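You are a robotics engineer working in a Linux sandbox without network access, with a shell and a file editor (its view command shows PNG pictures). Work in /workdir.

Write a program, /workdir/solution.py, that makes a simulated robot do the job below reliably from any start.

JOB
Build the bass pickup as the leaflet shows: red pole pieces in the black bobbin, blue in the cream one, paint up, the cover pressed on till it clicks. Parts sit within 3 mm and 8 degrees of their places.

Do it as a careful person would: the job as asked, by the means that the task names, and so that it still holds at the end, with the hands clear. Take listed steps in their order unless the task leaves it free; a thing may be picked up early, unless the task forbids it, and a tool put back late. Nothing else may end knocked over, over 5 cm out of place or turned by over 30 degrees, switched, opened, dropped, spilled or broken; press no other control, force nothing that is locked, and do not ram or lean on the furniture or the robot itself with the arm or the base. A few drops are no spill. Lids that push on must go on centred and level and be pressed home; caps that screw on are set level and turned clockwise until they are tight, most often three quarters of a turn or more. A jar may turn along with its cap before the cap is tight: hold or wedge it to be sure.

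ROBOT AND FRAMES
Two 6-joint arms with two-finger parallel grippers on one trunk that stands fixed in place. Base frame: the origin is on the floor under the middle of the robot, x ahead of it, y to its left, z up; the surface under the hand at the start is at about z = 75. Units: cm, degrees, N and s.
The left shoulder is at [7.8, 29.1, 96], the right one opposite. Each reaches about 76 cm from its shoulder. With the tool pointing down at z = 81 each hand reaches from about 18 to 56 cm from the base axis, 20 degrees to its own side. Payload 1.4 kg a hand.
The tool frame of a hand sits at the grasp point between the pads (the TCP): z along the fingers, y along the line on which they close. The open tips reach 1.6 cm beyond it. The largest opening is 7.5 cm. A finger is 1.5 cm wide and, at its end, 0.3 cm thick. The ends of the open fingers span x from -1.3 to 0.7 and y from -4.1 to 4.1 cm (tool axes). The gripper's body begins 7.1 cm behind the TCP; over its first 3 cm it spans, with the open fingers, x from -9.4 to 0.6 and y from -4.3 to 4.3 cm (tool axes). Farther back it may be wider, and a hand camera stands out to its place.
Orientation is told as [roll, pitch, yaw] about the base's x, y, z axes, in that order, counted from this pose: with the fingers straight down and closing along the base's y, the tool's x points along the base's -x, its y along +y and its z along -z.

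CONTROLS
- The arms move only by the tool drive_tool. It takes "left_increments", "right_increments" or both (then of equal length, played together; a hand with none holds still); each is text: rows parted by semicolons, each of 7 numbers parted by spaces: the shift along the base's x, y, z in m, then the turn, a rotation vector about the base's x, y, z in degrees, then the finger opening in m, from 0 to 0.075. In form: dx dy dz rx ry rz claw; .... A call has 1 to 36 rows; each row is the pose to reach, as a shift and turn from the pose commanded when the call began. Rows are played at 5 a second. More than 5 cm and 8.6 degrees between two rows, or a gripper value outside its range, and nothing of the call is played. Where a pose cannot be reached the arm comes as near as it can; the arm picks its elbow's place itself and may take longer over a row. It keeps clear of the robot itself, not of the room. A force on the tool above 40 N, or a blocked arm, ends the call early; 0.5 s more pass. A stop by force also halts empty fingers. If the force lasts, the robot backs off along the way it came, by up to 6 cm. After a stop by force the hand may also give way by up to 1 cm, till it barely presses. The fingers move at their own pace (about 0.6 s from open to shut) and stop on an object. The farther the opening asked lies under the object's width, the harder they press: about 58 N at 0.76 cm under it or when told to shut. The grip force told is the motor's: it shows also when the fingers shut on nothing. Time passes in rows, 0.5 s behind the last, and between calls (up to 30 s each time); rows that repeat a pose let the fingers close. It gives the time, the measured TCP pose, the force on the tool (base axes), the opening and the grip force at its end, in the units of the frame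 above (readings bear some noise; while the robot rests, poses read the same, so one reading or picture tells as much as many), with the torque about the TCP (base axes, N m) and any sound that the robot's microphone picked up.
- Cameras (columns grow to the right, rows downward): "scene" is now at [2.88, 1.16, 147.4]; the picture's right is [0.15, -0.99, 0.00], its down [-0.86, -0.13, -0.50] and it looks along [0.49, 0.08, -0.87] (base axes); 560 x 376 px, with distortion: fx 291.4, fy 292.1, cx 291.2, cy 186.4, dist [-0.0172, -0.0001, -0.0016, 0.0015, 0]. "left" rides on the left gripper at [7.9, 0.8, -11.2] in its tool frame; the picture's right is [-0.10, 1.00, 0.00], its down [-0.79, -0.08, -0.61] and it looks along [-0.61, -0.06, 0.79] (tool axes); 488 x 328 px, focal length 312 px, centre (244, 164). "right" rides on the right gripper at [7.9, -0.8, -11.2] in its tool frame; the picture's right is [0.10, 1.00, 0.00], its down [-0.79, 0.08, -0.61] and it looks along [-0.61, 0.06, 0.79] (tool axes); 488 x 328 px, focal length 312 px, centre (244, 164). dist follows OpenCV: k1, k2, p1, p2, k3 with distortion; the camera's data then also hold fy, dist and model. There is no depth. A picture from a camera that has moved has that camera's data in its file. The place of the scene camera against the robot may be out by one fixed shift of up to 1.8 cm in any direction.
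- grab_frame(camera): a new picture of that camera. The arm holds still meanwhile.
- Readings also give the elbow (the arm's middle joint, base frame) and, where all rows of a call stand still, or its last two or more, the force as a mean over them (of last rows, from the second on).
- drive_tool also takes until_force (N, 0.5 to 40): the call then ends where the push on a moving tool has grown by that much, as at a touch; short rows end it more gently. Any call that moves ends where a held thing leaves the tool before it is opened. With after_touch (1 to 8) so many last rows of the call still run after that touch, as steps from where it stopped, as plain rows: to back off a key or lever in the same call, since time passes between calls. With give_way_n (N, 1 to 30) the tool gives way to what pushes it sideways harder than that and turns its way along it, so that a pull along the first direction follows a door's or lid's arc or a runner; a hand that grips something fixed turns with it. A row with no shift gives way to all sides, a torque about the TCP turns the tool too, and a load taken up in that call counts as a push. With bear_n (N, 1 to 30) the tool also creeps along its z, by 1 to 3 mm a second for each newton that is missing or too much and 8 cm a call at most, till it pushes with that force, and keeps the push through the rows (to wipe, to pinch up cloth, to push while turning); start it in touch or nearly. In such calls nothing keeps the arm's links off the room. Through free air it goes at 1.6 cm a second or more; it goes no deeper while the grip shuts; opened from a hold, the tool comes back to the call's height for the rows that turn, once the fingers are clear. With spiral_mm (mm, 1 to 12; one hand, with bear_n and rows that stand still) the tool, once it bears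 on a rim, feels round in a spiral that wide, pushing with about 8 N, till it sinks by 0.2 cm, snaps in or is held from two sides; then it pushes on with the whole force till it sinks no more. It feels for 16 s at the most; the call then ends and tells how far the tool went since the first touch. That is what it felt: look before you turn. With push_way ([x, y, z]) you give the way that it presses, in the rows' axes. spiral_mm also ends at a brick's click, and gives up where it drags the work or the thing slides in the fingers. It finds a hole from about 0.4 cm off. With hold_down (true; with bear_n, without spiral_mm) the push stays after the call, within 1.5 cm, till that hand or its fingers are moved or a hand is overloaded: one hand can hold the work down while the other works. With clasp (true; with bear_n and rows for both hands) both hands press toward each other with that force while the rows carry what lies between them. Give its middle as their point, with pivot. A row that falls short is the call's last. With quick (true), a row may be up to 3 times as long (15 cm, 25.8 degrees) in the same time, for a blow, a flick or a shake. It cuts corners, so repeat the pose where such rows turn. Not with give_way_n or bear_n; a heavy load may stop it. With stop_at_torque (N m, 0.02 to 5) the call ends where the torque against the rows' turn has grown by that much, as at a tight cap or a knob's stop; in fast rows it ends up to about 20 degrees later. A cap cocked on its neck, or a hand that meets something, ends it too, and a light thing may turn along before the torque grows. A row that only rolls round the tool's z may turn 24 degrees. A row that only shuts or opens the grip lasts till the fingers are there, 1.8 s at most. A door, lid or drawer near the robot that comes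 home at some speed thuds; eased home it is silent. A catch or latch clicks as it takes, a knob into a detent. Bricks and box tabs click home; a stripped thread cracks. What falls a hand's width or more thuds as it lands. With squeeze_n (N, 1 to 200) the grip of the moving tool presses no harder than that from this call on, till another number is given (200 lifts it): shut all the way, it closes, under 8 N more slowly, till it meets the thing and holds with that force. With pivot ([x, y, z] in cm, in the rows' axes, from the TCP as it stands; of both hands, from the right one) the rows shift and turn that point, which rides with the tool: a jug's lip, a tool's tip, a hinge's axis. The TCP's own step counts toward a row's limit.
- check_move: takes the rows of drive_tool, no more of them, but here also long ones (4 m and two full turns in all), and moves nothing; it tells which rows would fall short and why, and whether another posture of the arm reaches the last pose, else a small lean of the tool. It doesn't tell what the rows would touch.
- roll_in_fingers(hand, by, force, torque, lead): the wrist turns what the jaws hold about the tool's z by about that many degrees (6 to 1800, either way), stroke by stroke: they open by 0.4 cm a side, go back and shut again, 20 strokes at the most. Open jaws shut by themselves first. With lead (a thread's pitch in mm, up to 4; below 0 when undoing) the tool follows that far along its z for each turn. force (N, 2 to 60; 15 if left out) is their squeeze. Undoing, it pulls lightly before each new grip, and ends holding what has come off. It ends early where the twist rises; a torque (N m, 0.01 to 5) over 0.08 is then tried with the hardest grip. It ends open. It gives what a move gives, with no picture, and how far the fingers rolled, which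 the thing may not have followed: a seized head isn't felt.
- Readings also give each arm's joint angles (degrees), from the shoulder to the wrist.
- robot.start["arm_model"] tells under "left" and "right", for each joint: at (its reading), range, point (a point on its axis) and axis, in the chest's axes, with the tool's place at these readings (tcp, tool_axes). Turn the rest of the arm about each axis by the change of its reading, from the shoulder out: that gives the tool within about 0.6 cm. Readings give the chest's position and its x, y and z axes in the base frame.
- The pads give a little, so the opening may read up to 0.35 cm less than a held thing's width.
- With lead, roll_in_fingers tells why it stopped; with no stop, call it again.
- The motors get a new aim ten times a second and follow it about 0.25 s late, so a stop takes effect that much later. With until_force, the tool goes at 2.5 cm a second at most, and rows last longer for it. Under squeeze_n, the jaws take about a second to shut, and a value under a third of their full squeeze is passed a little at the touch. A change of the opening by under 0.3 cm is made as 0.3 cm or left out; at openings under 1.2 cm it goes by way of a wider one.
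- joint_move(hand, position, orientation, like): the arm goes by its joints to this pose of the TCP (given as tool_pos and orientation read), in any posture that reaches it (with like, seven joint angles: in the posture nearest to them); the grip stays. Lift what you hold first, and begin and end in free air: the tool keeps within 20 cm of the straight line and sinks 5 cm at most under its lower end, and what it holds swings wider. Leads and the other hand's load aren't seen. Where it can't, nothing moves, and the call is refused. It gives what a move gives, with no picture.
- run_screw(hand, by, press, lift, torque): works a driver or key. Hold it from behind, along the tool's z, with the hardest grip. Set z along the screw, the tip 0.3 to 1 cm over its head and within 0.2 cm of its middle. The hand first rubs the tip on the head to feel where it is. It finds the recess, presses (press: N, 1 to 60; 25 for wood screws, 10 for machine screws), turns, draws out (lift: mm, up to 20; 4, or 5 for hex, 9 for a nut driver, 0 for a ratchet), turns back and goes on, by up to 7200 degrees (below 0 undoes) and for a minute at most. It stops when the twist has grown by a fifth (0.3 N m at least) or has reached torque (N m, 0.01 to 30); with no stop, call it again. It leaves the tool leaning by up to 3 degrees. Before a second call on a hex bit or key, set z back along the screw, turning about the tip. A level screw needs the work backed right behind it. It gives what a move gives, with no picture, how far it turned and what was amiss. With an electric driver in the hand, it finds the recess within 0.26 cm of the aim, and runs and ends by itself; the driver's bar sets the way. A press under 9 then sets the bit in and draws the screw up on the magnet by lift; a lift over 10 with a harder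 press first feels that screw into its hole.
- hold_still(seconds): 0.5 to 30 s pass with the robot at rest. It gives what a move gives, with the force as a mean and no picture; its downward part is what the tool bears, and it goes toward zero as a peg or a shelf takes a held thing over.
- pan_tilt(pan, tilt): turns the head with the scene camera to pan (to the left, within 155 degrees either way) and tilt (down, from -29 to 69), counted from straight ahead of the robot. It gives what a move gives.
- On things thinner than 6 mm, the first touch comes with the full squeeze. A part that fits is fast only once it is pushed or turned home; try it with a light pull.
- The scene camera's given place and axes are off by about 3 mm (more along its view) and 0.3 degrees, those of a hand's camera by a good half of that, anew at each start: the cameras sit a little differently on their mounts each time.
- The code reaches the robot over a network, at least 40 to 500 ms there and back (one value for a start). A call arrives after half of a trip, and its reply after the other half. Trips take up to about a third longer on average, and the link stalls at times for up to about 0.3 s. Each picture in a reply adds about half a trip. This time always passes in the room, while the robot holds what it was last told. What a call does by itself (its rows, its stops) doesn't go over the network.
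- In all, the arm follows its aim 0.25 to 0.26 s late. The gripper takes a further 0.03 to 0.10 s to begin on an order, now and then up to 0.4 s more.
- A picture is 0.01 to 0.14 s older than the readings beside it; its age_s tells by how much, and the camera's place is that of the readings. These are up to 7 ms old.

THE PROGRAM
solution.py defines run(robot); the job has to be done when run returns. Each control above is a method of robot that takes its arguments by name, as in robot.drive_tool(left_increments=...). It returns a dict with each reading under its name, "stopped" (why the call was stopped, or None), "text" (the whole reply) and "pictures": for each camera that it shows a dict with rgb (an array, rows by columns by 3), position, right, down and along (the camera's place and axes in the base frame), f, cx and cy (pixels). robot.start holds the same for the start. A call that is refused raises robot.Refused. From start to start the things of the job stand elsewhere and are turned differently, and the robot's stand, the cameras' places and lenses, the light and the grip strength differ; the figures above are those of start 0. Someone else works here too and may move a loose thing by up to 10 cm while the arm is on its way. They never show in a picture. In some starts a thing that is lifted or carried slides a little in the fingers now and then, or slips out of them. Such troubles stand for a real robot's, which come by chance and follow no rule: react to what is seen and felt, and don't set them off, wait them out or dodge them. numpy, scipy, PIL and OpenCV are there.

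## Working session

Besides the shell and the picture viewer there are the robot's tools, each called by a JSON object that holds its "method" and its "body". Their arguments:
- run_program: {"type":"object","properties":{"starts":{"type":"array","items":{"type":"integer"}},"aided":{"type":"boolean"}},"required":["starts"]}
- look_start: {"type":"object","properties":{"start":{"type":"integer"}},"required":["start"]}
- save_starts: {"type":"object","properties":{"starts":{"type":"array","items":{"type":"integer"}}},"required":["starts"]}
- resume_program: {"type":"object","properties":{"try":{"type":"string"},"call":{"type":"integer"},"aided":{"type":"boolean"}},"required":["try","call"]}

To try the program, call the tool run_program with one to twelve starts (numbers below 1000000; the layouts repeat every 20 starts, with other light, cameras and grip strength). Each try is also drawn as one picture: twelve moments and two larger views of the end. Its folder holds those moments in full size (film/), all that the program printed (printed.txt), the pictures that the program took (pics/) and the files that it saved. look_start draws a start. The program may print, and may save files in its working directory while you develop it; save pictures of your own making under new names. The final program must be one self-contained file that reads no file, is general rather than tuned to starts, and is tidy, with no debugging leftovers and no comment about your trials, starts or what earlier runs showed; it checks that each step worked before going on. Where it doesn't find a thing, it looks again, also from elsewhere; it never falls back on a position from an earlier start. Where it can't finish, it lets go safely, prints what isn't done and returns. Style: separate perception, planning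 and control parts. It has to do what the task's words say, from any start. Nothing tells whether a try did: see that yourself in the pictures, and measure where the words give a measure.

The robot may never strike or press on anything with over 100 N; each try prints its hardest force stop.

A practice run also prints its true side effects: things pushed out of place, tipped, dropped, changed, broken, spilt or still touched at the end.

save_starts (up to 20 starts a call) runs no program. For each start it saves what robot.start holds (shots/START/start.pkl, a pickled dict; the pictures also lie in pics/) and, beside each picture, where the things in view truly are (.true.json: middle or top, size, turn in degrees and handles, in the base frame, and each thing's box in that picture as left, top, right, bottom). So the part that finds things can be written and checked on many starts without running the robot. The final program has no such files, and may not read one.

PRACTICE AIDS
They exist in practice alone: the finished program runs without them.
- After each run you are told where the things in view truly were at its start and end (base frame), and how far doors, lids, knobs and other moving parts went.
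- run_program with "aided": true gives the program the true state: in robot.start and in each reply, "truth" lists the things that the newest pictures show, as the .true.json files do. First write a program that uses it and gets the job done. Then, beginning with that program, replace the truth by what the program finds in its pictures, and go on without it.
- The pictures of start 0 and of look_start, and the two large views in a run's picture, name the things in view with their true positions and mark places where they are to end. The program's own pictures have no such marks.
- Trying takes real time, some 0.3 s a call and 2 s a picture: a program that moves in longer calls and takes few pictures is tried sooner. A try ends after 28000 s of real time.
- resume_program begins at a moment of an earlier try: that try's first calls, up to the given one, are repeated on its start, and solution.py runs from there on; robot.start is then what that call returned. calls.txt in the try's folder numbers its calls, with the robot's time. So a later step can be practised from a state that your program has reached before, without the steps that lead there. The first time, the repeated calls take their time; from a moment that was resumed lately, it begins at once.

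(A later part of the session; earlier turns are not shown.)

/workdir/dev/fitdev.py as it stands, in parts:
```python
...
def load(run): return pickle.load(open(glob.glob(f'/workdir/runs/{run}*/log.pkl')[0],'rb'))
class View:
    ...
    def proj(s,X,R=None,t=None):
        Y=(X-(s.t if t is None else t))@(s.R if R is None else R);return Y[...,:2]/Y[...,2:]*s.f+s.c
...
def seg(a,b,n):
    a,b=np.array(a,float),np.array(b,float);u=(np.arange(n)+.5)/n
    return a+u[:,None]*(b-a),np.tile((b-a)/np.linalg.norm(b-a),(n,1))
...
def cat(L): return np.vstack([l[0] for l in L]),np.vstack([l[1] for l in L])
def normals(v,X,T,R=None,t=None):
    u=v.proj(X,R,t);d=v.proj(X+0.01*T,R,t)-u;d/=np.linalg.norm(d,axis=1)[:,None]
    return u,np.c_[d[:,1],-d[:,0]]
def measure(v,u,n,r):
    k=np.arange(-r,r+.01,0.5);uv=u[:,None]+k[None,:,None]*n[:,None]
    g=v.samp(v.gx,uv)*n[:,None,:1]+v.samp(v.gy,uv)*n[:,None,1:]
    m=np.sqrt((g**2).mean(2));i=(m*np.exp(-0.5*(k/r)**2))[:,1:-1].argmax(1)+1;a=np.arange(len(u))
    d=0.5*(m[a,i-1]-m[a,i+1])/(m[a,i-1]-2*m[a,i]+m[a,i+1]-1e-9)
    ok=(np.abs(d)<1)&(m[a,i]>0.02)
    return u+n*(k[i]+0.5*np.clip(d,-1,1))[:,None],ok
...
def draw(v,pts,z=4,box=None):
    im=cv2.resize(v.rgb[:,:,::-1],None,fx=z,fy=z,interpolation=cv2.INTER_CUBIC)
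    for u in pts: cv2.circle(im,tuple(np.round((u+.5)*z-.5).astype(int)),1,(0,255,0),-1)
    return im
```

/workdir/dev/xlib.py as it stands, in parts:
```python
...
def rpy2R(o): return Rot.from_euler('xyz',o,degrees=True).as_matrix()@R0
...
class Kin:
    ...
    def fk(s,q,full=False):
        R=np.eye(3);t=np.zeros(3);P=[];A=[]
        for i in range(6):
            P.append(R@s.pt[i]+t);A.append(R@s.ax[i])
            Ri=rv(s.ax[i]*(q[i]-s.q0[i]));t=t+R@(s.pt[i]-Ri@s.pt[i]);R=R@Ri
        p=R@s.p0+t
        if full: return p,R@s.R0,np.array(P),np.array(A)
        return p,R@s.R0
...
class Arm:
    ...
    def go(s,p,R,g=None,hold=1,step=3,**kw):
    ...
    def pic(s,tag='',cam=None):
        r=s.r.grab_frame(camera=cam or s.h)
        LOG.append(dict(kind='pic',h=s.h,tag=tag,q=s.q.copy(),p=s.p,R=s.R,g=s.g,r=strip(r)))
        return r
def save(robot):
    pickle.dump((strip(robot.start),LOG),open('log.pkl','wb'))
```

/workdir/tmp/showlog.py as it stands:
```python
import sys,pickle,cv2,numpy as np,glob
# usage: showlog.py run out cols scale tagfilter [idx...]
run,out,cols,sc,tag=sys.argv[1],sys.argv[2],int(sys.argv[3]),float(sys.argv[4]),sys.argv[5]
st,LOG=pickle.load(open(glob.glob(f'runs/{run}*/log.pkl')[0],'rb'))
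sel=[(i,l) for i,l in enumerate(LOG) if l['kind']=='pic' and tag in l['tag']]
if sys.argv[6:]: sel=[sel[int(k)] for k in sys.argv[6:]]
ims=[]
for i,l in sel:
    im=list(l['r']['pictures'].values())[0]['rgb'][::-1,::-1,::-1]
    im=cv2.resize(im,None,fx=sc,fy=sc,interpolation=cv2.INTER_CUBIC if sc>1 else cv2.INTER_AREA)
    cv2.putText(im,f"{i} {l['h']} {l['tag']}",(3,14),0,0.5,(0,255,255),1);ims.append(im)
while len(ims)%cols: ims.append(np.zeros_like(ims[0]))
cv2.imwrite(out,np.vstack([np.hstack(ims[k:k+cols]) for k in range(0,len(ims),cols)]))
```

View /workdir/tmp/a.png

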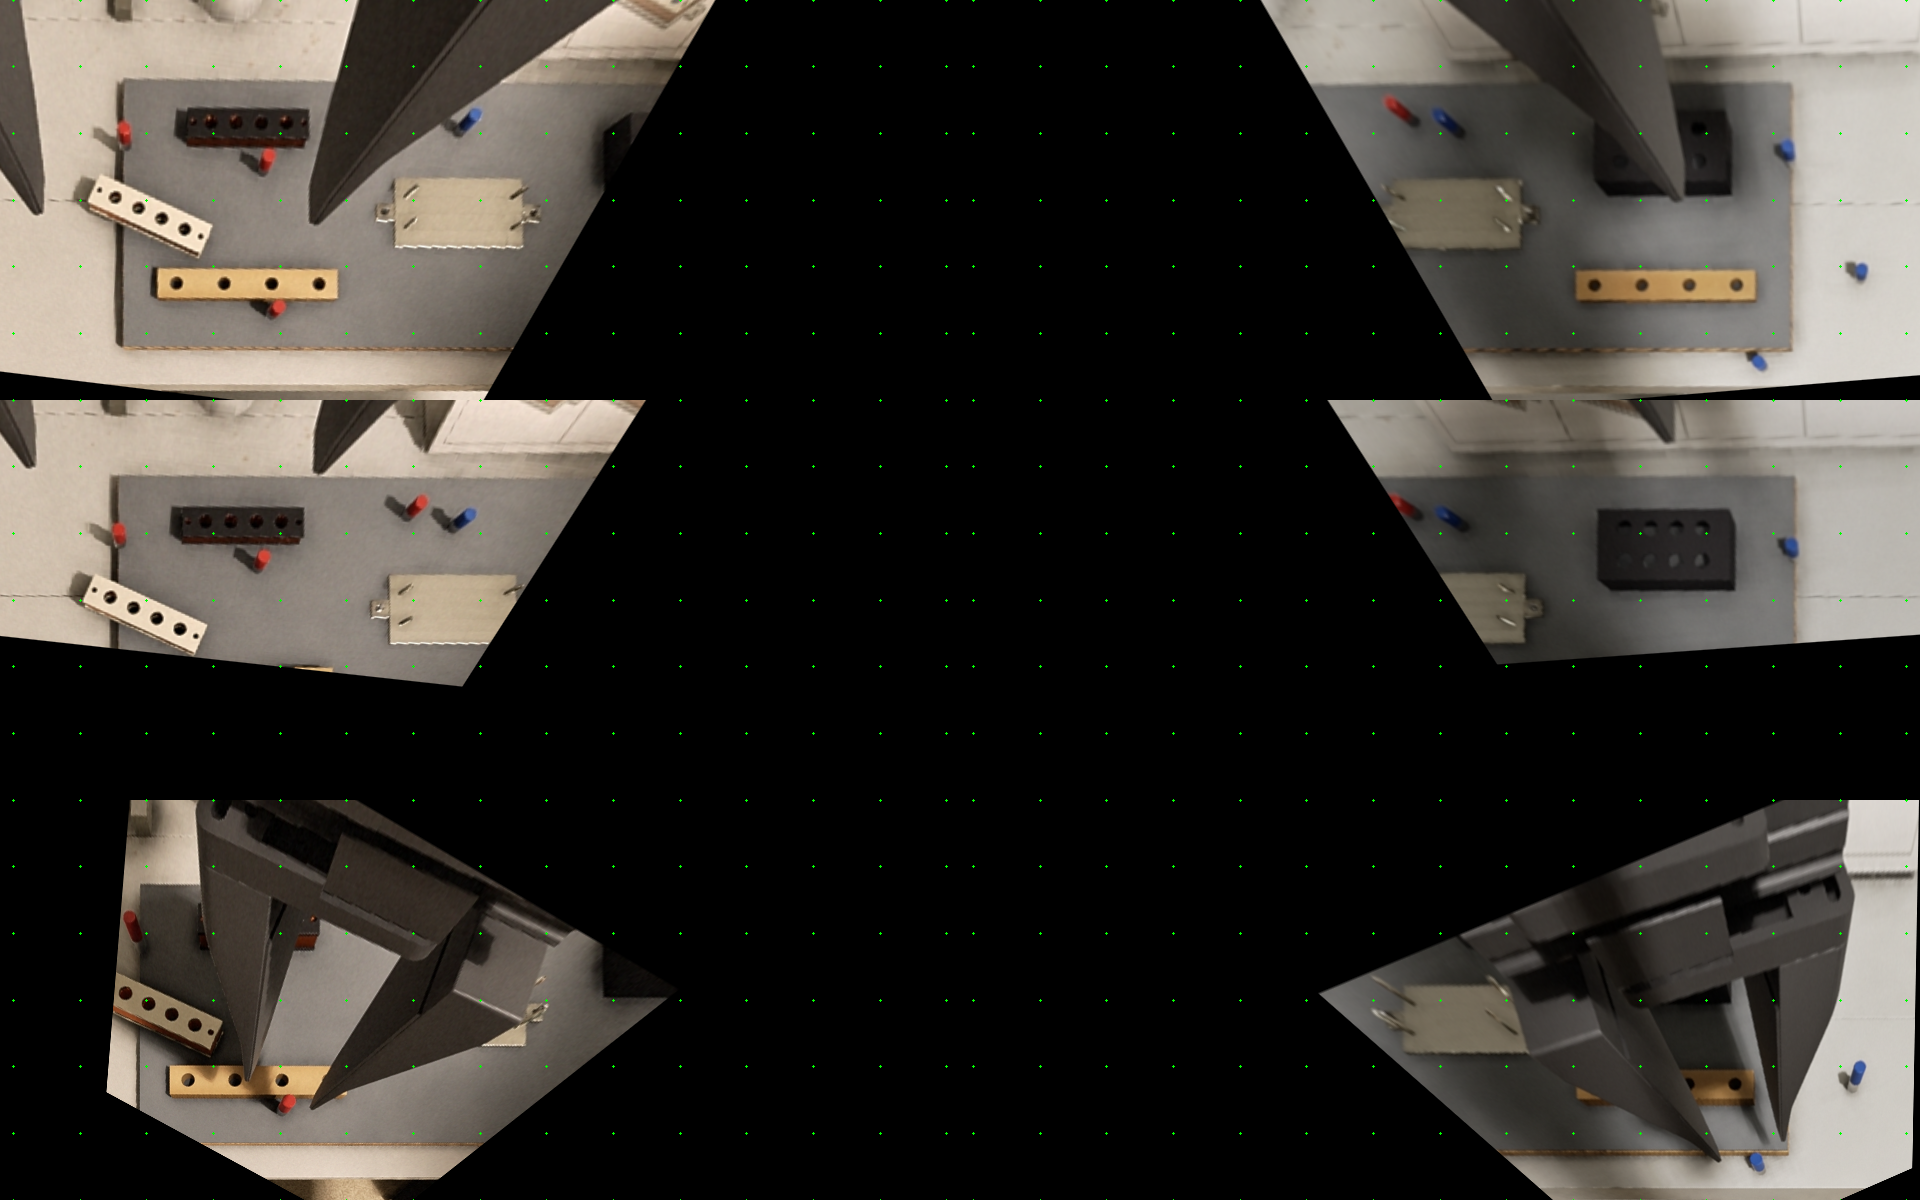

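```bash
cd /workdir; cat > tmp/fing.py <<'E'
import sys; sys.path.insert(0,'dev')
from fitdev import *
out=[]
for h in ('left','right'):
    ims=[]
    for i in range(20):
        s=pickle.load(open(f'shots/{i}/start.pkl','rb'));k=Kin(s,h);v=View(s['pictures'][h]);p,R=k.fk(k.q0)
        if i<6: print(h,i,(R.T@(v.t-p)).round(2),Rot.from_matrix(R.T@v.R).as_euler('xyz',degrees=True).round(2),s[h+'_grip_width'])
        ims.append(v.rgb[:,:,::-1])
    out.append(np.hstack([cv2.resize(im[100:160,140:350],None,fx=2,fy=2,interpolation=cv2.INTER_CUBIC) for im in ims[:4]]))
    med=np.percentile(np.array(ims),70,axis=0).astype(np.uint8);cv2.imwrite(f'tmp/med_{h}.png',cv2.resize(med,None,fx=1.7,fy=1.7,interpolation=cv2.INTER_CUBIC))
m=np.hstack([cv2.imread('tmp/med_left.png'),cv2.imread('tmp/med_right.png')]);o=np.vstack(out)
cv2.imwrite('tmp/a.png',np.vstack([m,o[:,:m.shape[1]]]))
E
python3 tmp/fing.py
```

```text
left 0 [  7.96   0.81 -11.28] [-3.781e+01  1.000e-02  9.554e+01] 7.5
left 1 [  7.89   0.82 -11.29] [-3.775e+01  3.000e-02  9.561e+01] 7.5
left 2 [  7.8    0.81 -11.29] [-3.771e+01  1.000e-02  9.552e+01] 7.51
left 3 [  7.97   0.74 -11.27] [-3.769e+01  4.000e-02  9.554e+01] 7.5
left 4 [  7.79   0.72 -11.3 ] [-3.781e+01  3.000e-02  9.568e+01] 7.5
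left 5 [  7.81   0.77 -11.29] [-3.776e+01 -2.000e-02  9.558e+01] 7.5
right 0 [  7.98  -0.75 -11.2 ] [-3.779e+01 -2.000e-02  8.437e+01] 7.5
right 1 [  7.94  -0.73 -11.17] [-3.776e+01  1.000e-02  8.444e+01] 7.5
right 2 [  7.83  -0.73 -11.18] [-3.771e+01  1.000e-02  8.435e+01] 7.51
right 3 [  7.97  -0.8  -11.19] [-3.768e+01  4.000e-02  8.439e+01] 7.5
right 4 [  7.82  -0.8  -11.19] [-3.782e+01 -1.000e-02  8.449e+01] 7.5
right 5 [  7.84  -0.72 -11.18] [-3.777e+01 -2.000e-02  8.437e+01] 7.5
```

View /workdir/tmp/a.png

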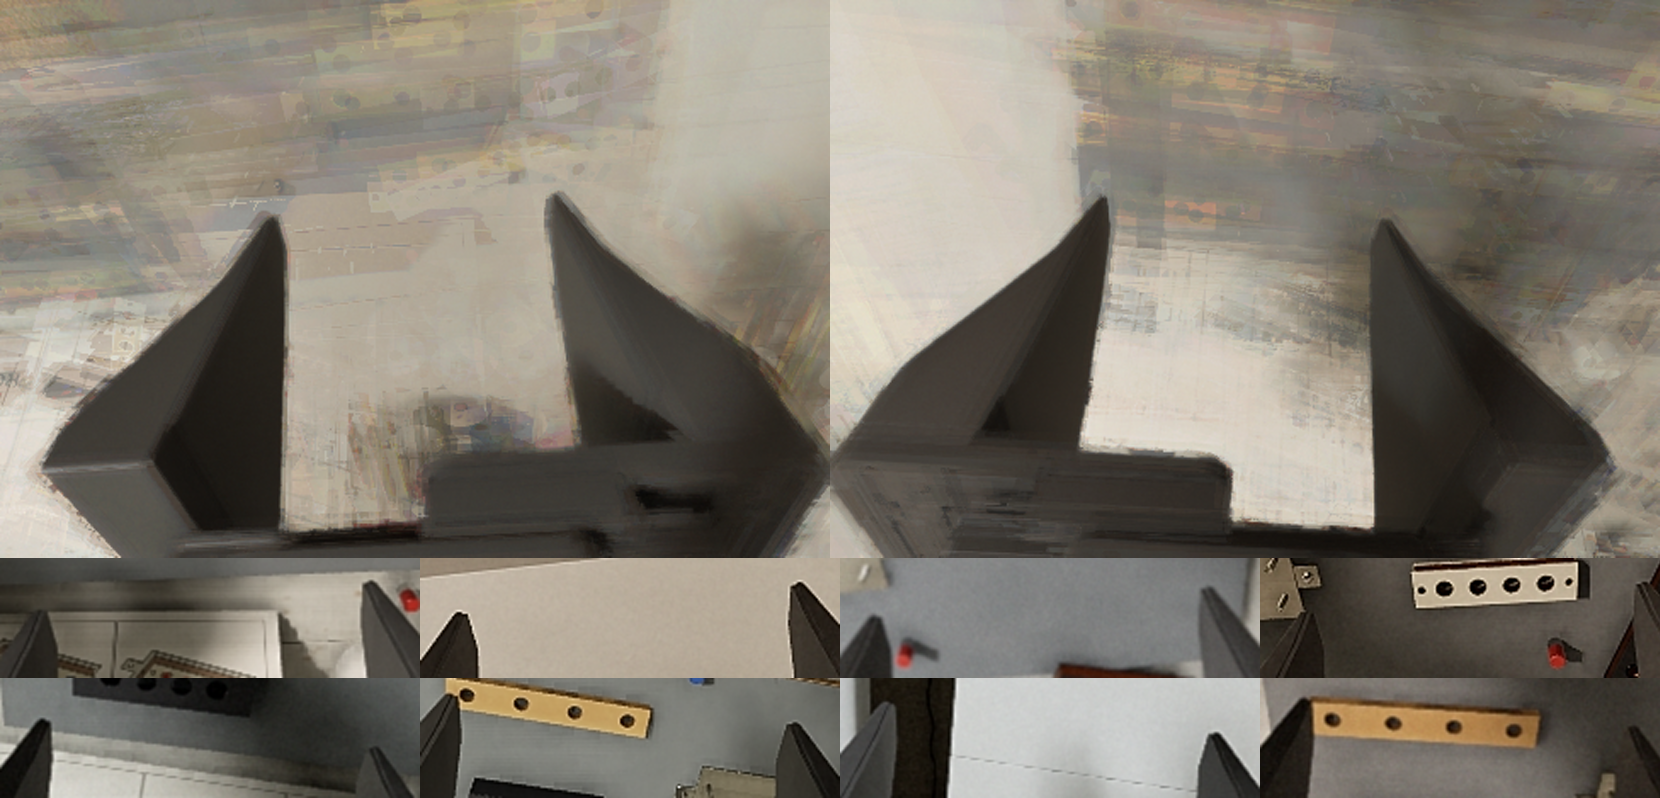

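```bash
cd /workdir; cat > dev/x4.py <<'E'
def run(robot):
  try:
    L=Arm(robot,'left');Rr=Arm(robot,'right')
    L.go([40,48,88],rpy2R([0,0,0]));Rr.go([42,-42,86],rpy2R([0,-5,0]))
    for A in (L,Rr):
        for g in (0.075,0.055,0.035,0.023,0.015,0.0):
            r=A.go(A.p,A.R,g=g,hold=4);print(g,r[A.h+'_grip_width'],r[A.h+'_finger_force']);A.pic('fing')
    L.go([33,25,94],rpy2R([0,0,0]),g=0.01);Rr.go([33,-25,94],rpy2R([0,0,0]),g=0.075)
    L.go([33,4,90],rpy2R([0,0,0]))
    Rr.go([33,-14,94],rpy2R([0,-20,80]));Rr.go([33,-3,94],rpy2R([0,-45,90]));Rr.pic('side');L.pic('side')
    Rr.go([33,-1,91],rpy2R([0,-45,90]));Rr.pic('side');L.pic('side')
    Rr.go([33,-8,91],rpy2R([0,-45,90]))
    L.go([33,4,90],rpy2R([0,0,-90]));Rr.go([33,-3,90],rpy2R([0,-45,90]));Rr.pic('side');L.pic('side')
    # handover geometry: both lean 45 degrees
    Rr.go([33,-8,91],rpy2R([0,-45,90]),g=0.01)
    L.go([33,5,91],rpy2R([0,-45,-90]),g=0.02)
    for d in (3,2.5,2,1.6,1.3):
        r=L.go([33,-8+d*2+0.0,91],L.R,step=1.5);print(d,r['left_tool_pos'],r['right_tool_pos'],r['left_wrist_force']);Rr.pic('ho');L.pic('ho')
  finally: save(robot)
E
cat dev/xlib.py dev/x4.py > solution.py
```

```text
(no output)
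```

{"method": "run_program", "body": {"starts": [10], "aided": true}}

```text
start 10: the program ran to its end; ended at 80 s after 58 calls; force stops 0; side effects: none; picture: runs/008_start10/film.png
truly, at the start (base frame, cm): wound bobbin middle [50.4, 19.5, 76.6], turned -90.0 degrees; pole piece middle [36.3, 17.5, 77.0], turned 175.0 degrees; pole piece middle [49.3, 28.8, 77.0], turned -75.0 degrees; pole piece middle [47.4, 18.2, 77.0], turned -148.0 degrees; pole piece middle [51.5, 6.5, 77.0], turned 56.0 degrees; wound bobbin middle [43.5, 26.9, 76.6], turned -115.0 degrees; pole piece middle [32.5, -20.6, 76.1], turned 45.0 degrees; pole piece middle [50.6, 2.9, 77.0], turned 107.0 degrees; pole piece middle [39.5, -28.4, 76.1], turned -104.0 degrees; pole piece middle [48.2, -22.9, 77.0], turned 30.0 degrees; pickup cover middle [48.2, -13.5, 77.0], turned -90.0 degrees; pickup baseplate middle [44.2, 3.0, 76.9], turned -90.0 degrees; pickup work board middle [44.2, 3.0, 75.9], turned -90.0 degrees; paper roll middle [62.5, 20.5, 77.8], turned 180.0 degrees; pickup leaflet middle [65.0, -14.5, 88.1], turned -89.0 degrees; staple strip middle [63.0, 29.0, 75.5], turned -90.0 degrees
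truly, at the end (base frame, cm): wound bobbin middle [50.4, 19.5, 76.6], turned -90.0 degrees; pole piece middle [36.3, 17.5, 77.0], turned 175.0 degrees; pole piece middle [49.3, 28.8, 77.0], turned -75.0 degrees; pole piece middle [47.4, 18.2, 77.0], turned -148.0 degrees; pole piece middle [51.5, 6.5, 77.0], turned 56.0 degrees; wound bobbin middle [43.5, 26.9, 76.6], turned -115.0 degrees; pole piece middle [32.5, -20.6, 76.1], turned 45.0 degrees; pole piece middle [50.6, 2.9, 77.0], turned 107.0 degrees; pole piece middle [39.5, -28.4, 76.1], turned -104.0 degrees; pole piece middle [48.2, -22.9, 77.0], turned 30.0 degrees; pickup cover middle [48.2, -13.5, 77.0], turned -90.0 degrees; pickup baseplate middle [44.2, 3.0, 76.9], turned -90.0 degrees; pickup work board middle [44.2, 3.0, 75.9], turned -90.0 degrees; pickup leaflet middle [65.0, -14.5, 88.1], turned -89.0 degrees; paper roll middle [62.5, 20.5, 77.8], turned 180.0 degrees
0.075 7.49 0.1
0.055 5.51 0.1
0.035 3.5 0.1
0.023 2.32 0.0
0.015 1.48 0.1
0.0 0.0 42.8
0.075 7.49 0.0
0.055 5.51 0.1
0.035 3.5 0.0
0.023 2.32 0.0
0.015 1.48 0.1
0.0 0.0 43.4
 ['right hand out of reach, approached as far as the arm can: row 1 (row 1: the arm would meet the other arm; short by 0.7 cm and 0.0 degrees)']
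3 [32.75, -1.89, 90.99] [33.17, -11.57, 91.52] [-3.7, 4.1, -0.6]
2.5 [32.75, -2.84, 90.99] [33.16, -11.57, 91.52] [-4.4, 4.7, -0.6]
2 [32.67, -3.84, 90.98] [33.16, -11.55, 91.53] [-5.3, 4.2, 0.3]
1.6 [32.75, -4.62, 90.92] [33.16, -11.56, 91.53] [-4.6, 5.0, 0.3]
1.3 [32.73, -5.21, 91.02] [33.15, -11.55, 91.53] [-5.2, 5.1, 0.3]
```

```bash
cd /workdir; python3 tmp/showlog.py 008 tmp/a.png 3 1.2 side 0 2 4; python3 tmp/showlog.py 008 tmp/b.png 4 0.9 fing 0 2 4 5 6 8 10 11;  python3 tmp/showlog.py 008 tmp/c.png 3 1.2 ho 0 -2 -1; python3 -c "
import cv2,numpy as np
I=[cv2.imread('tmp/%s.png'%k) for k in 'abc'];w=min(i.shape[1] for i in I);cv2.imwrite('tmp/a.png',np.vstack([i[:,:w] for i in I]))"
```

```text
(no output)
```

View /workdir/tmp/a.png

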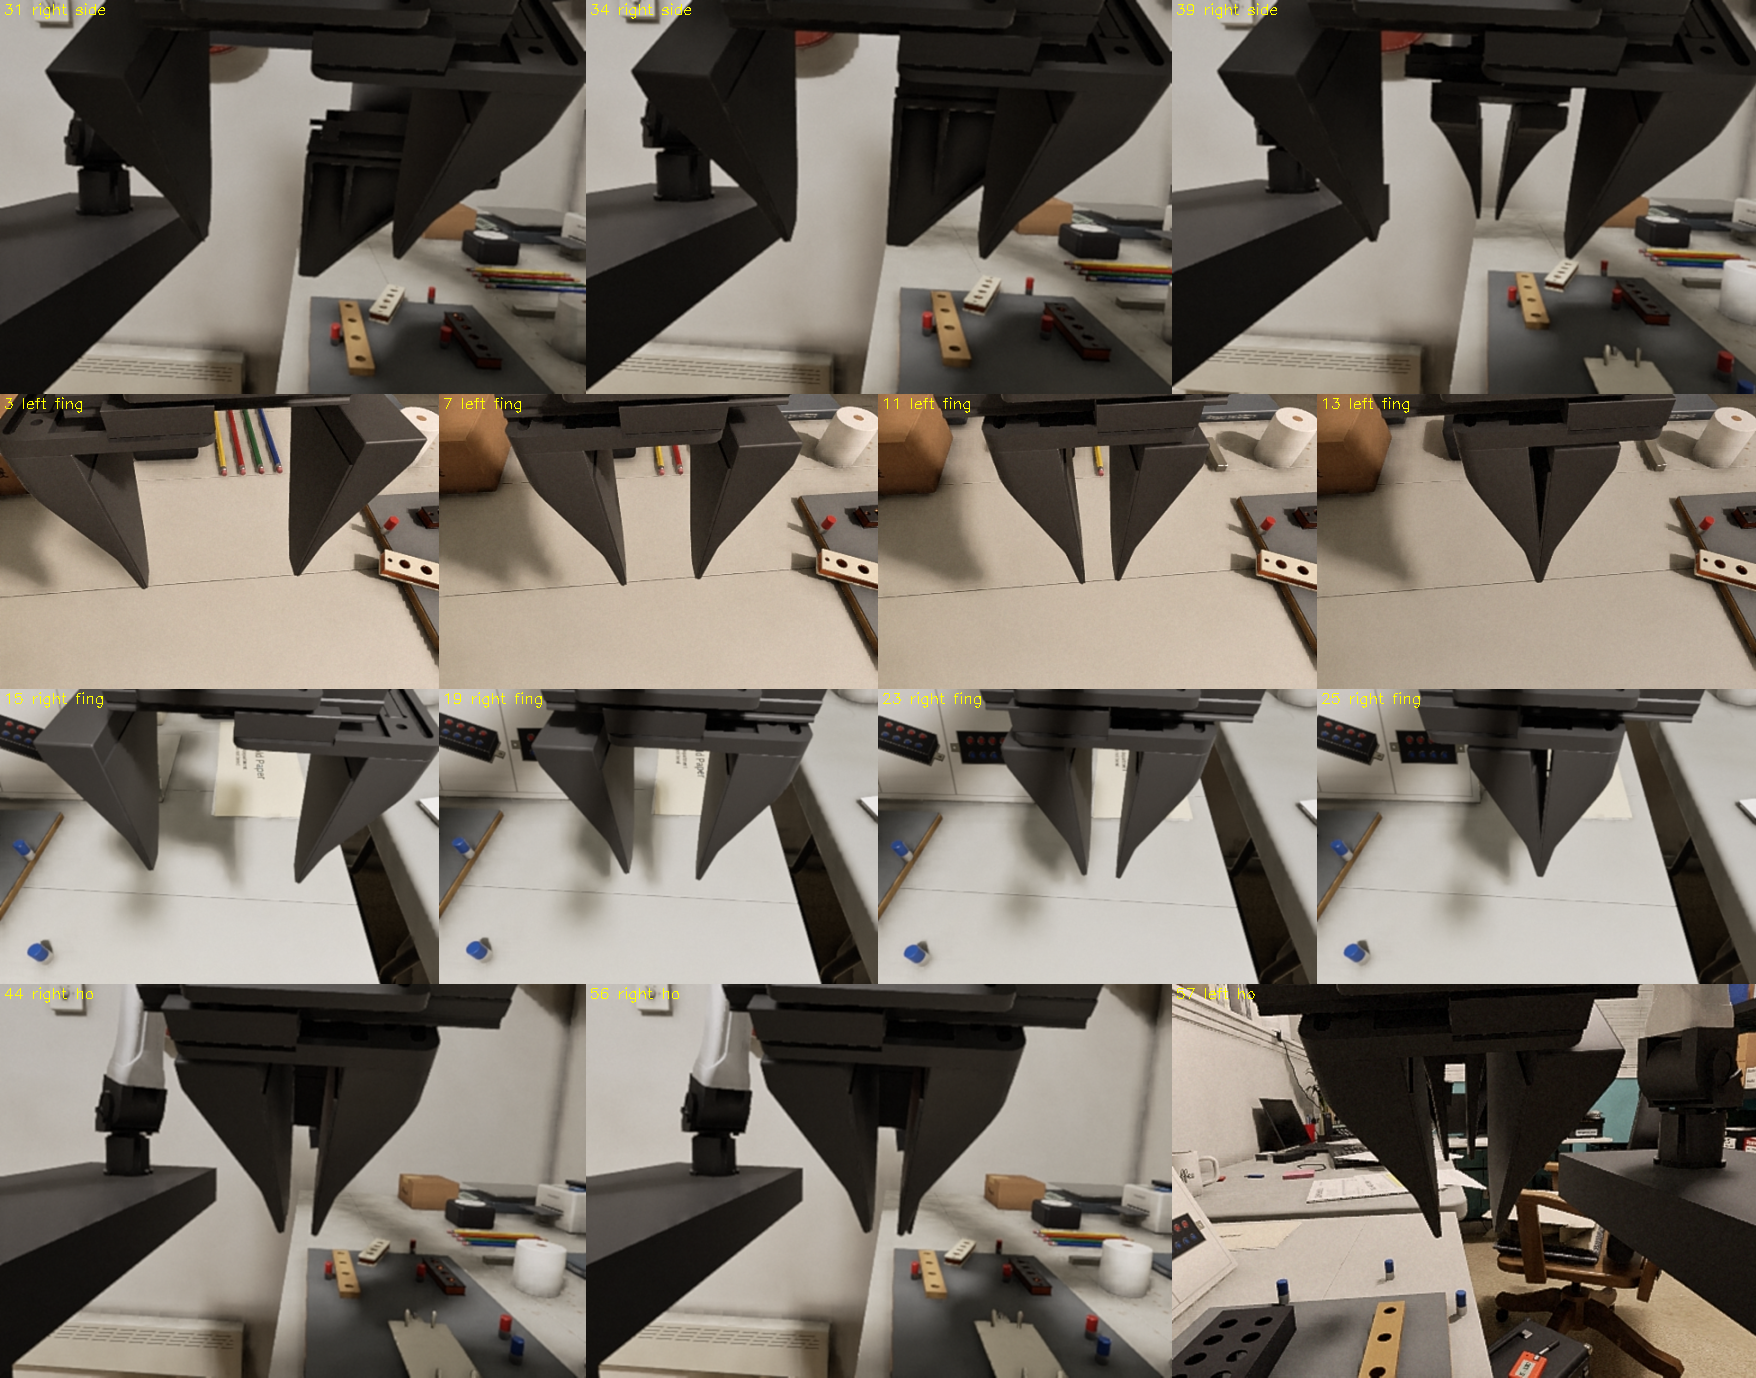

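```bash
cd /workdir; python3 - <<'E'
import sys; sys.path.insert(0,'dev')
from fitdev import *
st,LOG=load('008')
ims=[]
for i in (3,11):
    im=LOG[i]['r']['pictures']['left']['rgb'][100:,:,::-1]
    im=(255*(im/255.)**.6).astype(np.uint8)
    im=cv2.resize(im,None,fx=3,fy=3,interpolation=cv2.INTER_CUBIC)
    for x in range(0,488,20):
        for y in range(100,328,20):
            cv2.circle(im,(x*3+1,(y-100)*3+1),1,(0,255,0),-1)
            if y==100: cv2.putText(im,str(x),(x*3-8,14),0,.35,(255,0,0),1)
            if x==0: cv2.putText(im,str(y),(3,(y-100)*3+5),0,.35,(255,0,0),1)
    ims.append(im)
a=LOG[31]['r']['pictures']['right']['rgb'][::-1,::-1,::-1][80:250,230:400];b=LOG[39]['r']['pictures']['right']['rgb'][::-1,::-1,::-1][40:210,190:360]
s=np.vstack([cv2.resize((255*(k/255.)**.5).astype(np.uint8),(450,450),interpolation=cv2.INTER_CUBIC) for k in (a,b)]);s=cv2.copyMakeBorder(s,0,1368-900,0,0,0)
cv2.imwrite('tmp/a.png',np.hstack([np.vstack(ims),s]))
E
```

```text
(no output)
```

View /workdir/tmp/a.png

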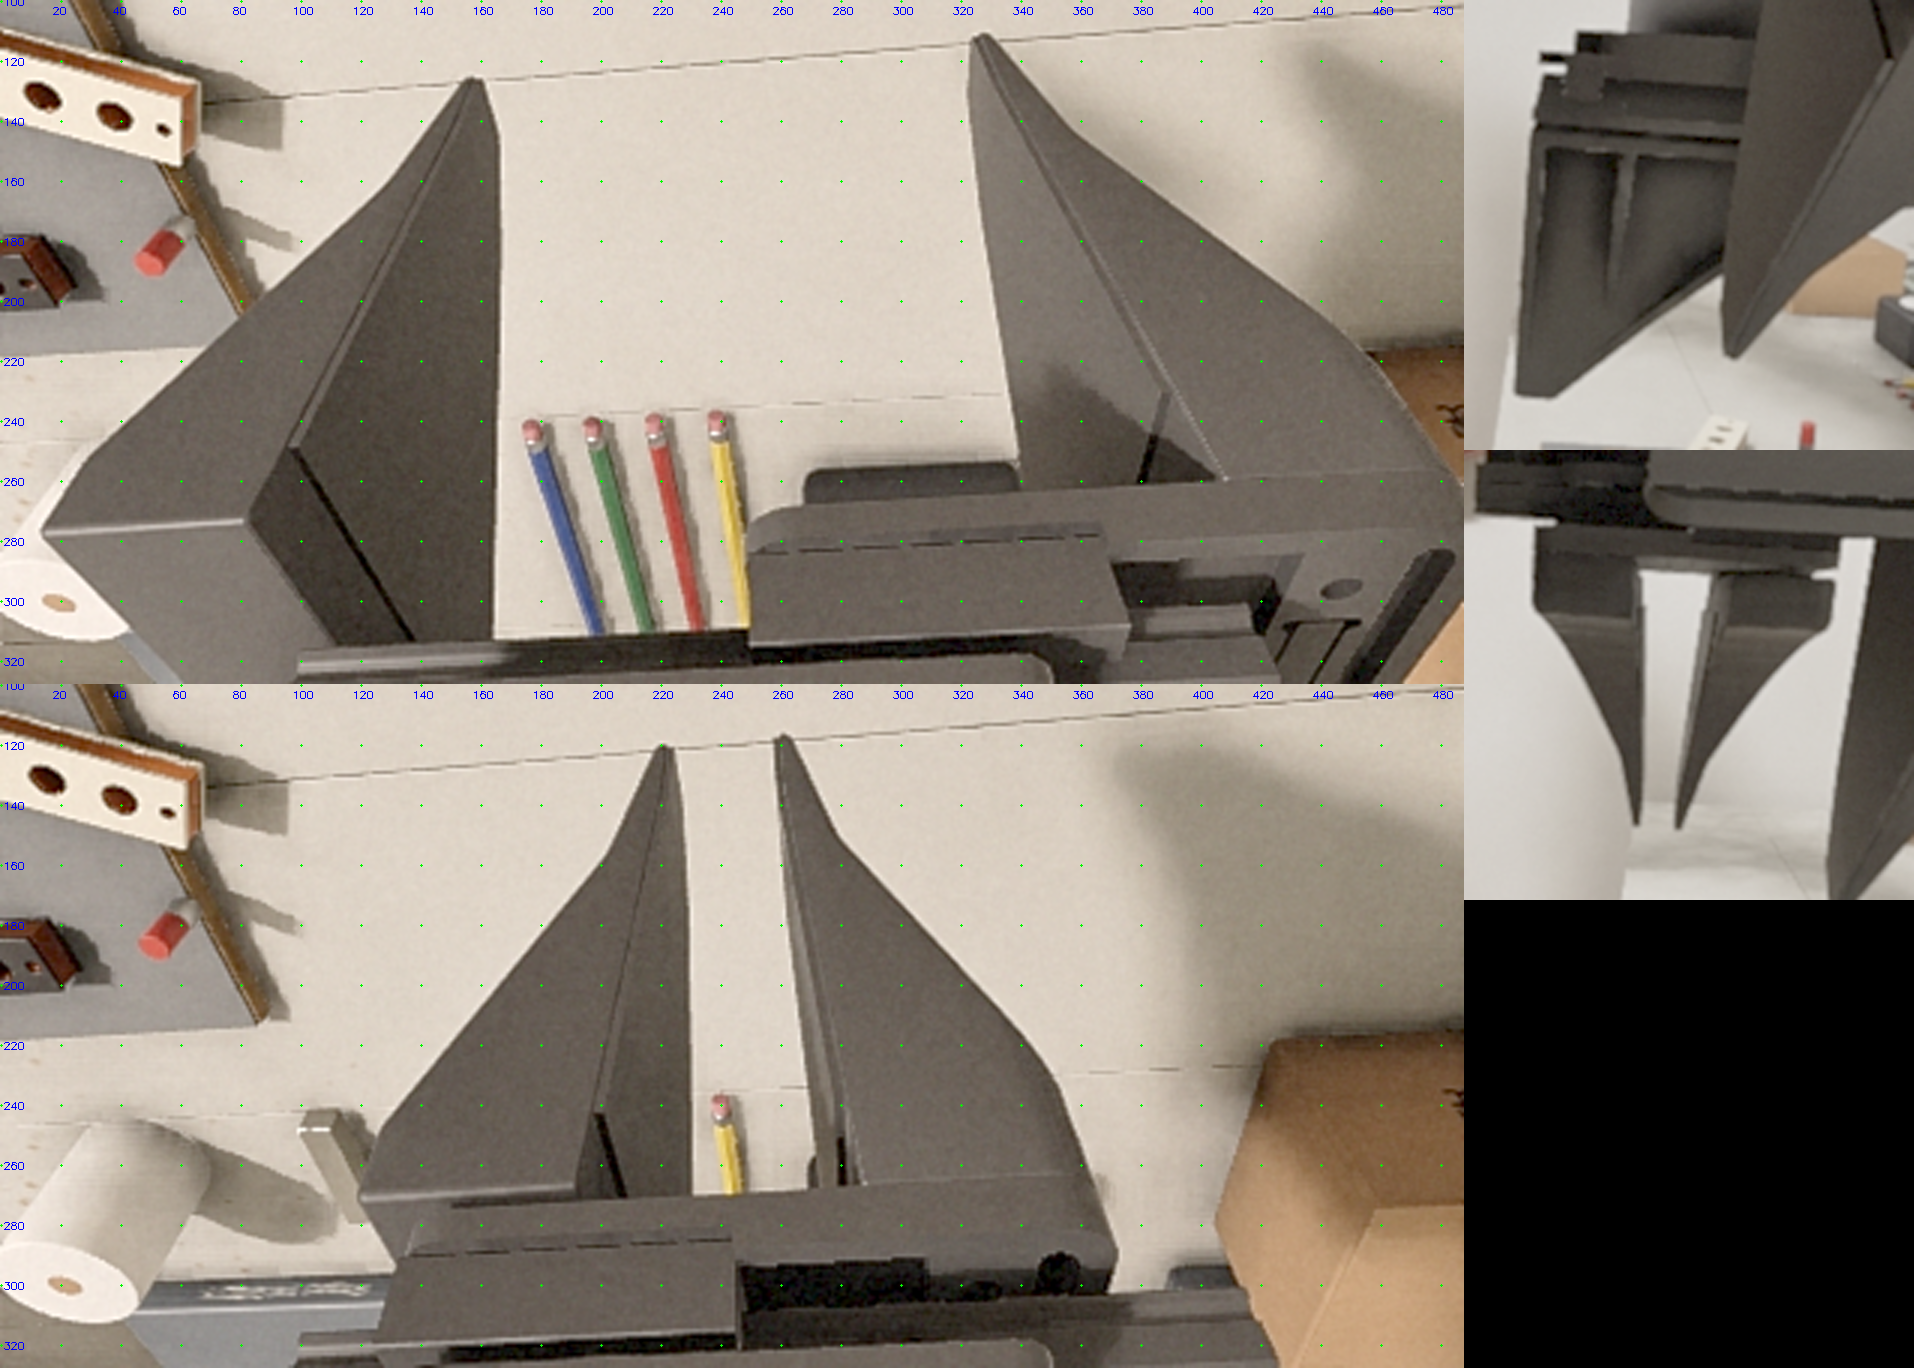

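```bash
cd /workdir; cat > tmp/fing2.py <<'E'
import sys; sys.path.insert(0,'dev')
from fitdev import *
st,LOG=load('008')
def mount(h):
    sg=1 if h=='left' else -1
    return Rot.from_euler('xyz',[-37.75,0,90+sg*5.58],degrees=True).as_matrix(),np.array([7.88,sg*.77,-11.24])
obs={7.49:{-1:dict(A=(160,126),A2=(155,126),K=(129,160),S=(28,255),S2=(14,277),B=(166,143)),1:dict(A=(324,112),A2=(329,111),K=(358,143),S=(450,215),B=(322,129))},
1.48:{-1:dict(A=(224,121),A2=(219.5,121),K=(202,157),S=(127,248),S2=(120,270),B=(227,139)),1:dict(A=(258,118),A2=(262,117),K=(279,151),S=(351,230))}}
v=View(st['pictures']['left']);R,t=mount('left');P={}
for nm in ('A','A2','K','S','S2','B'):
    f=lambda x:np.concatenate([v.proj(np.array([[x[0],s*(g/2+x[1])+x[3],x[2]]]),R,t)[0]-o[s][nm] for g,o in obs.items() for s in o if nm in o[s]]+[[x[3]]])
    s=least_squares(f,[0,0,0,0]);P[nm]=s.x[:3];print(nm,s.x.round(2),s.fun.round(1))
P['D']=np.array([-7.5,0.4,-4.])
names=list(P);x0=np.concatenate([P[n] for n in names]+[np.zeros(6)])
pics=[(l['h'],LOG[i-1]['r'][l['h']+'_grip_width'],View(l['r']['pictures'][l['h']])) for i,l in enumerate(LOG) if l['kind']=='pic' and l['tag']=='fing']
def model(x,g):
    P={n:x[3*i:3*i+3] for i,n in enumerate(names)};E=[]
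    for s in (1,-1):
        w=lambda n:P[n]*[1,s,1]+[0,s*g/2,0]
        E+=[seg(w('A2'),w('K'),10),seg(w('K'),w('S'),14),seg(w('A'),w('A2'),1)]
        if g>3: E+=[seg(w('A'),w('B'),5),seg(w('B'),w('D'),14)]
    return cat(E)
x=x0.copy()
for r in (6,4,2,1.5):
    M=[]
    for h,g,v in pics:
        R,t=mount(h);X,T=model(x,g);u,n=normals(v,X,T,R,t+x[-6:].reshape(2,3)[int(h=='right')]);M.append((n,*measure(v,u,n,r)))
    def f(x):
        o=[(x-x0)[:-6]/.5,x[-6:]/.3]
        for (h,g,v),(n,e,ok) in zip(pics,M):
            R,t=mount(h);o.append(((v.proj(model(x,g)[0],R,t+x[-6:].reshape(2,3)[int(h=='right')])-e)*n).sum(1)[ok]/.3)
        return np.concatenate(o)
    s=least_squares(f,x,loss='soft_l1');x=s.x
print(np.median(abs(s.fun))*.3);print({n:x[3*i:3*i+3].round(2) for i,n in enumerate(names)},x[-6:].round(2))
E
python3 tmp/fing2.py
```

```text
A [ 0.74  0.05  1.37 -0.05] [ 0.1  0.2  0.1  0.2 -0.1 -0.2 -0.1 -0.2 -0.1]
A2 [ 0.84  0.23  1.24 -0.05] [ 0.1  0.2  0.1  0.2 -0.1 -0.4 -0.  -0.  -0.1]
K [ 0.73  0.78 -1.26 -0.04] [-0.4  1.7 -0.4  0.6  0.4 -1.1  0.4 -1.2 -0. ]
S [ 0.4   2.68 -5.13 -0.26] [ 2.9 -5.   3.2  8.3 -3.3 -3.9 -2.8 -0.1 -0.3]
S2 [ 0.8   2.53 -6.35 -0.  ] [-0.  -0.4  0.   0.4 -0. ]
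B [-0.27  0.04  1.46 -0.06] [-0.  -0.   0.1  1.1 -0.1 -1.1 -0.1]
0.228749119098801
{'A': array([-0.72,  0.04,  0.42]), 'A2': array([0.68, 0.02, 2.59]), 'K': array([ 0.61,  0.76, -1.17]), 'S': array([ 1.05,  2.  , -5.14]), 'S2': array([ 0.8 ,  2.53, -6.35]), 'B': array([-0.31, -0.02,  1.96]), 'D': array([-5.95,  0.25, -4.79])} [-0.18  0.06  0.2   0.13  0.23 -0.22]
```

```bash
cd /workdir; cat > tmp/fing3.py <<'E'
import sys; sys.path.insert(0,'dev')
from fitdev import *
st,LOG=load('008')
def mount(h):
    sg=1 if h=='left' else -1
    return Rot.from_euler('xyz',[-37.75,0,90+sg*5.58],degrees=True).as_matrix(),np.array([7.88,sg*.77,-11.24])
pics=[(l['h'],LOG[i-1]['r'][l['h']+'_grip_width'],View(l['r']['pictures'][l['h']])) for i,l in enumerate(LOG) if l['kind']=='pic' and l['tag']=='fing']
x0=np.array([0.0,0.22,-0.4,.78,-1.1,2.3,-6.5,.3, -.12,.05,.18,0,0,0])
def model(x,g):
    P=dict(A=[.62,x[0],1.6],A2=[.62,x[1],1.6],B=[x[2],x[0],1.6],K=[.62,x[3],x[4]],S=[.62,x[5],-4.3],D=[x[6],x[7],-3.5]);E=[]
    for s in (1,-1):
        w=lambda n:np.array(P[n])*[1,s,1]+[0,s*g/2,0]
        E+=[seg(w('A2'),w('K'),10),seg(w('K'),w('S'),12)]
        if g>1: E+=[seg(w('A'),w('A2'),1)]
        if g>3: E+=[seg(w('A'),w('B'),5),seg(w('B'),w('D'),14)]
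    return cat(E)
x=x0.copy()
for r in (8,6,4,2,1.5):
    M=[]
    for h,g,v in pics:
        R,t=mount(h);X,T=model(x,g);u,n=normals(v,X,T,R,t+x[-6:].reshape(2,3)[int(h=='right')]);M.append((n,*measure(v,u,n,r)))
    def f(x):
        o=[(x-x0)[:-6]/.3,x[-6:]/.2]
        for (h,g,v),(n,e,ok) in zip(pics,M):
            R,t=mount(h);o.append(((v.proj(model(x,g)[0],R,t+x[-6:].reshape(2,3)[int(h=='right')])-e)*n).sum(1)[ok]/.3)
        return np.concatenate(o)
    s=least_squares(f,x,loss='cauchy');x=s.x
print(np.median(abs(s.fun))*.3,x.round(3))
ims=[]
for j in (0,3,6,9):
    h,g,v=pics[j];R,t=mount(h);ims.append(draw(v,v.proj(model(x,g)[0],R,t+x[-6:].reshape(2,3)[int(h=='right')]),3)[300:750,300:1150])
cv2.imwrite('tmp/a.png',np.vstack([np.hstack(ims[:2]),np.hstack(ims[2:])]))
E
python3 tmp/fing3.py
```

```text
0.163265430343247 [ 0.007  0.261 -0.82   0.74  -1.071  2.092 -4.88   0.184 -0.197  0.057
  0.3    0.111  0.232 -0.121]
```

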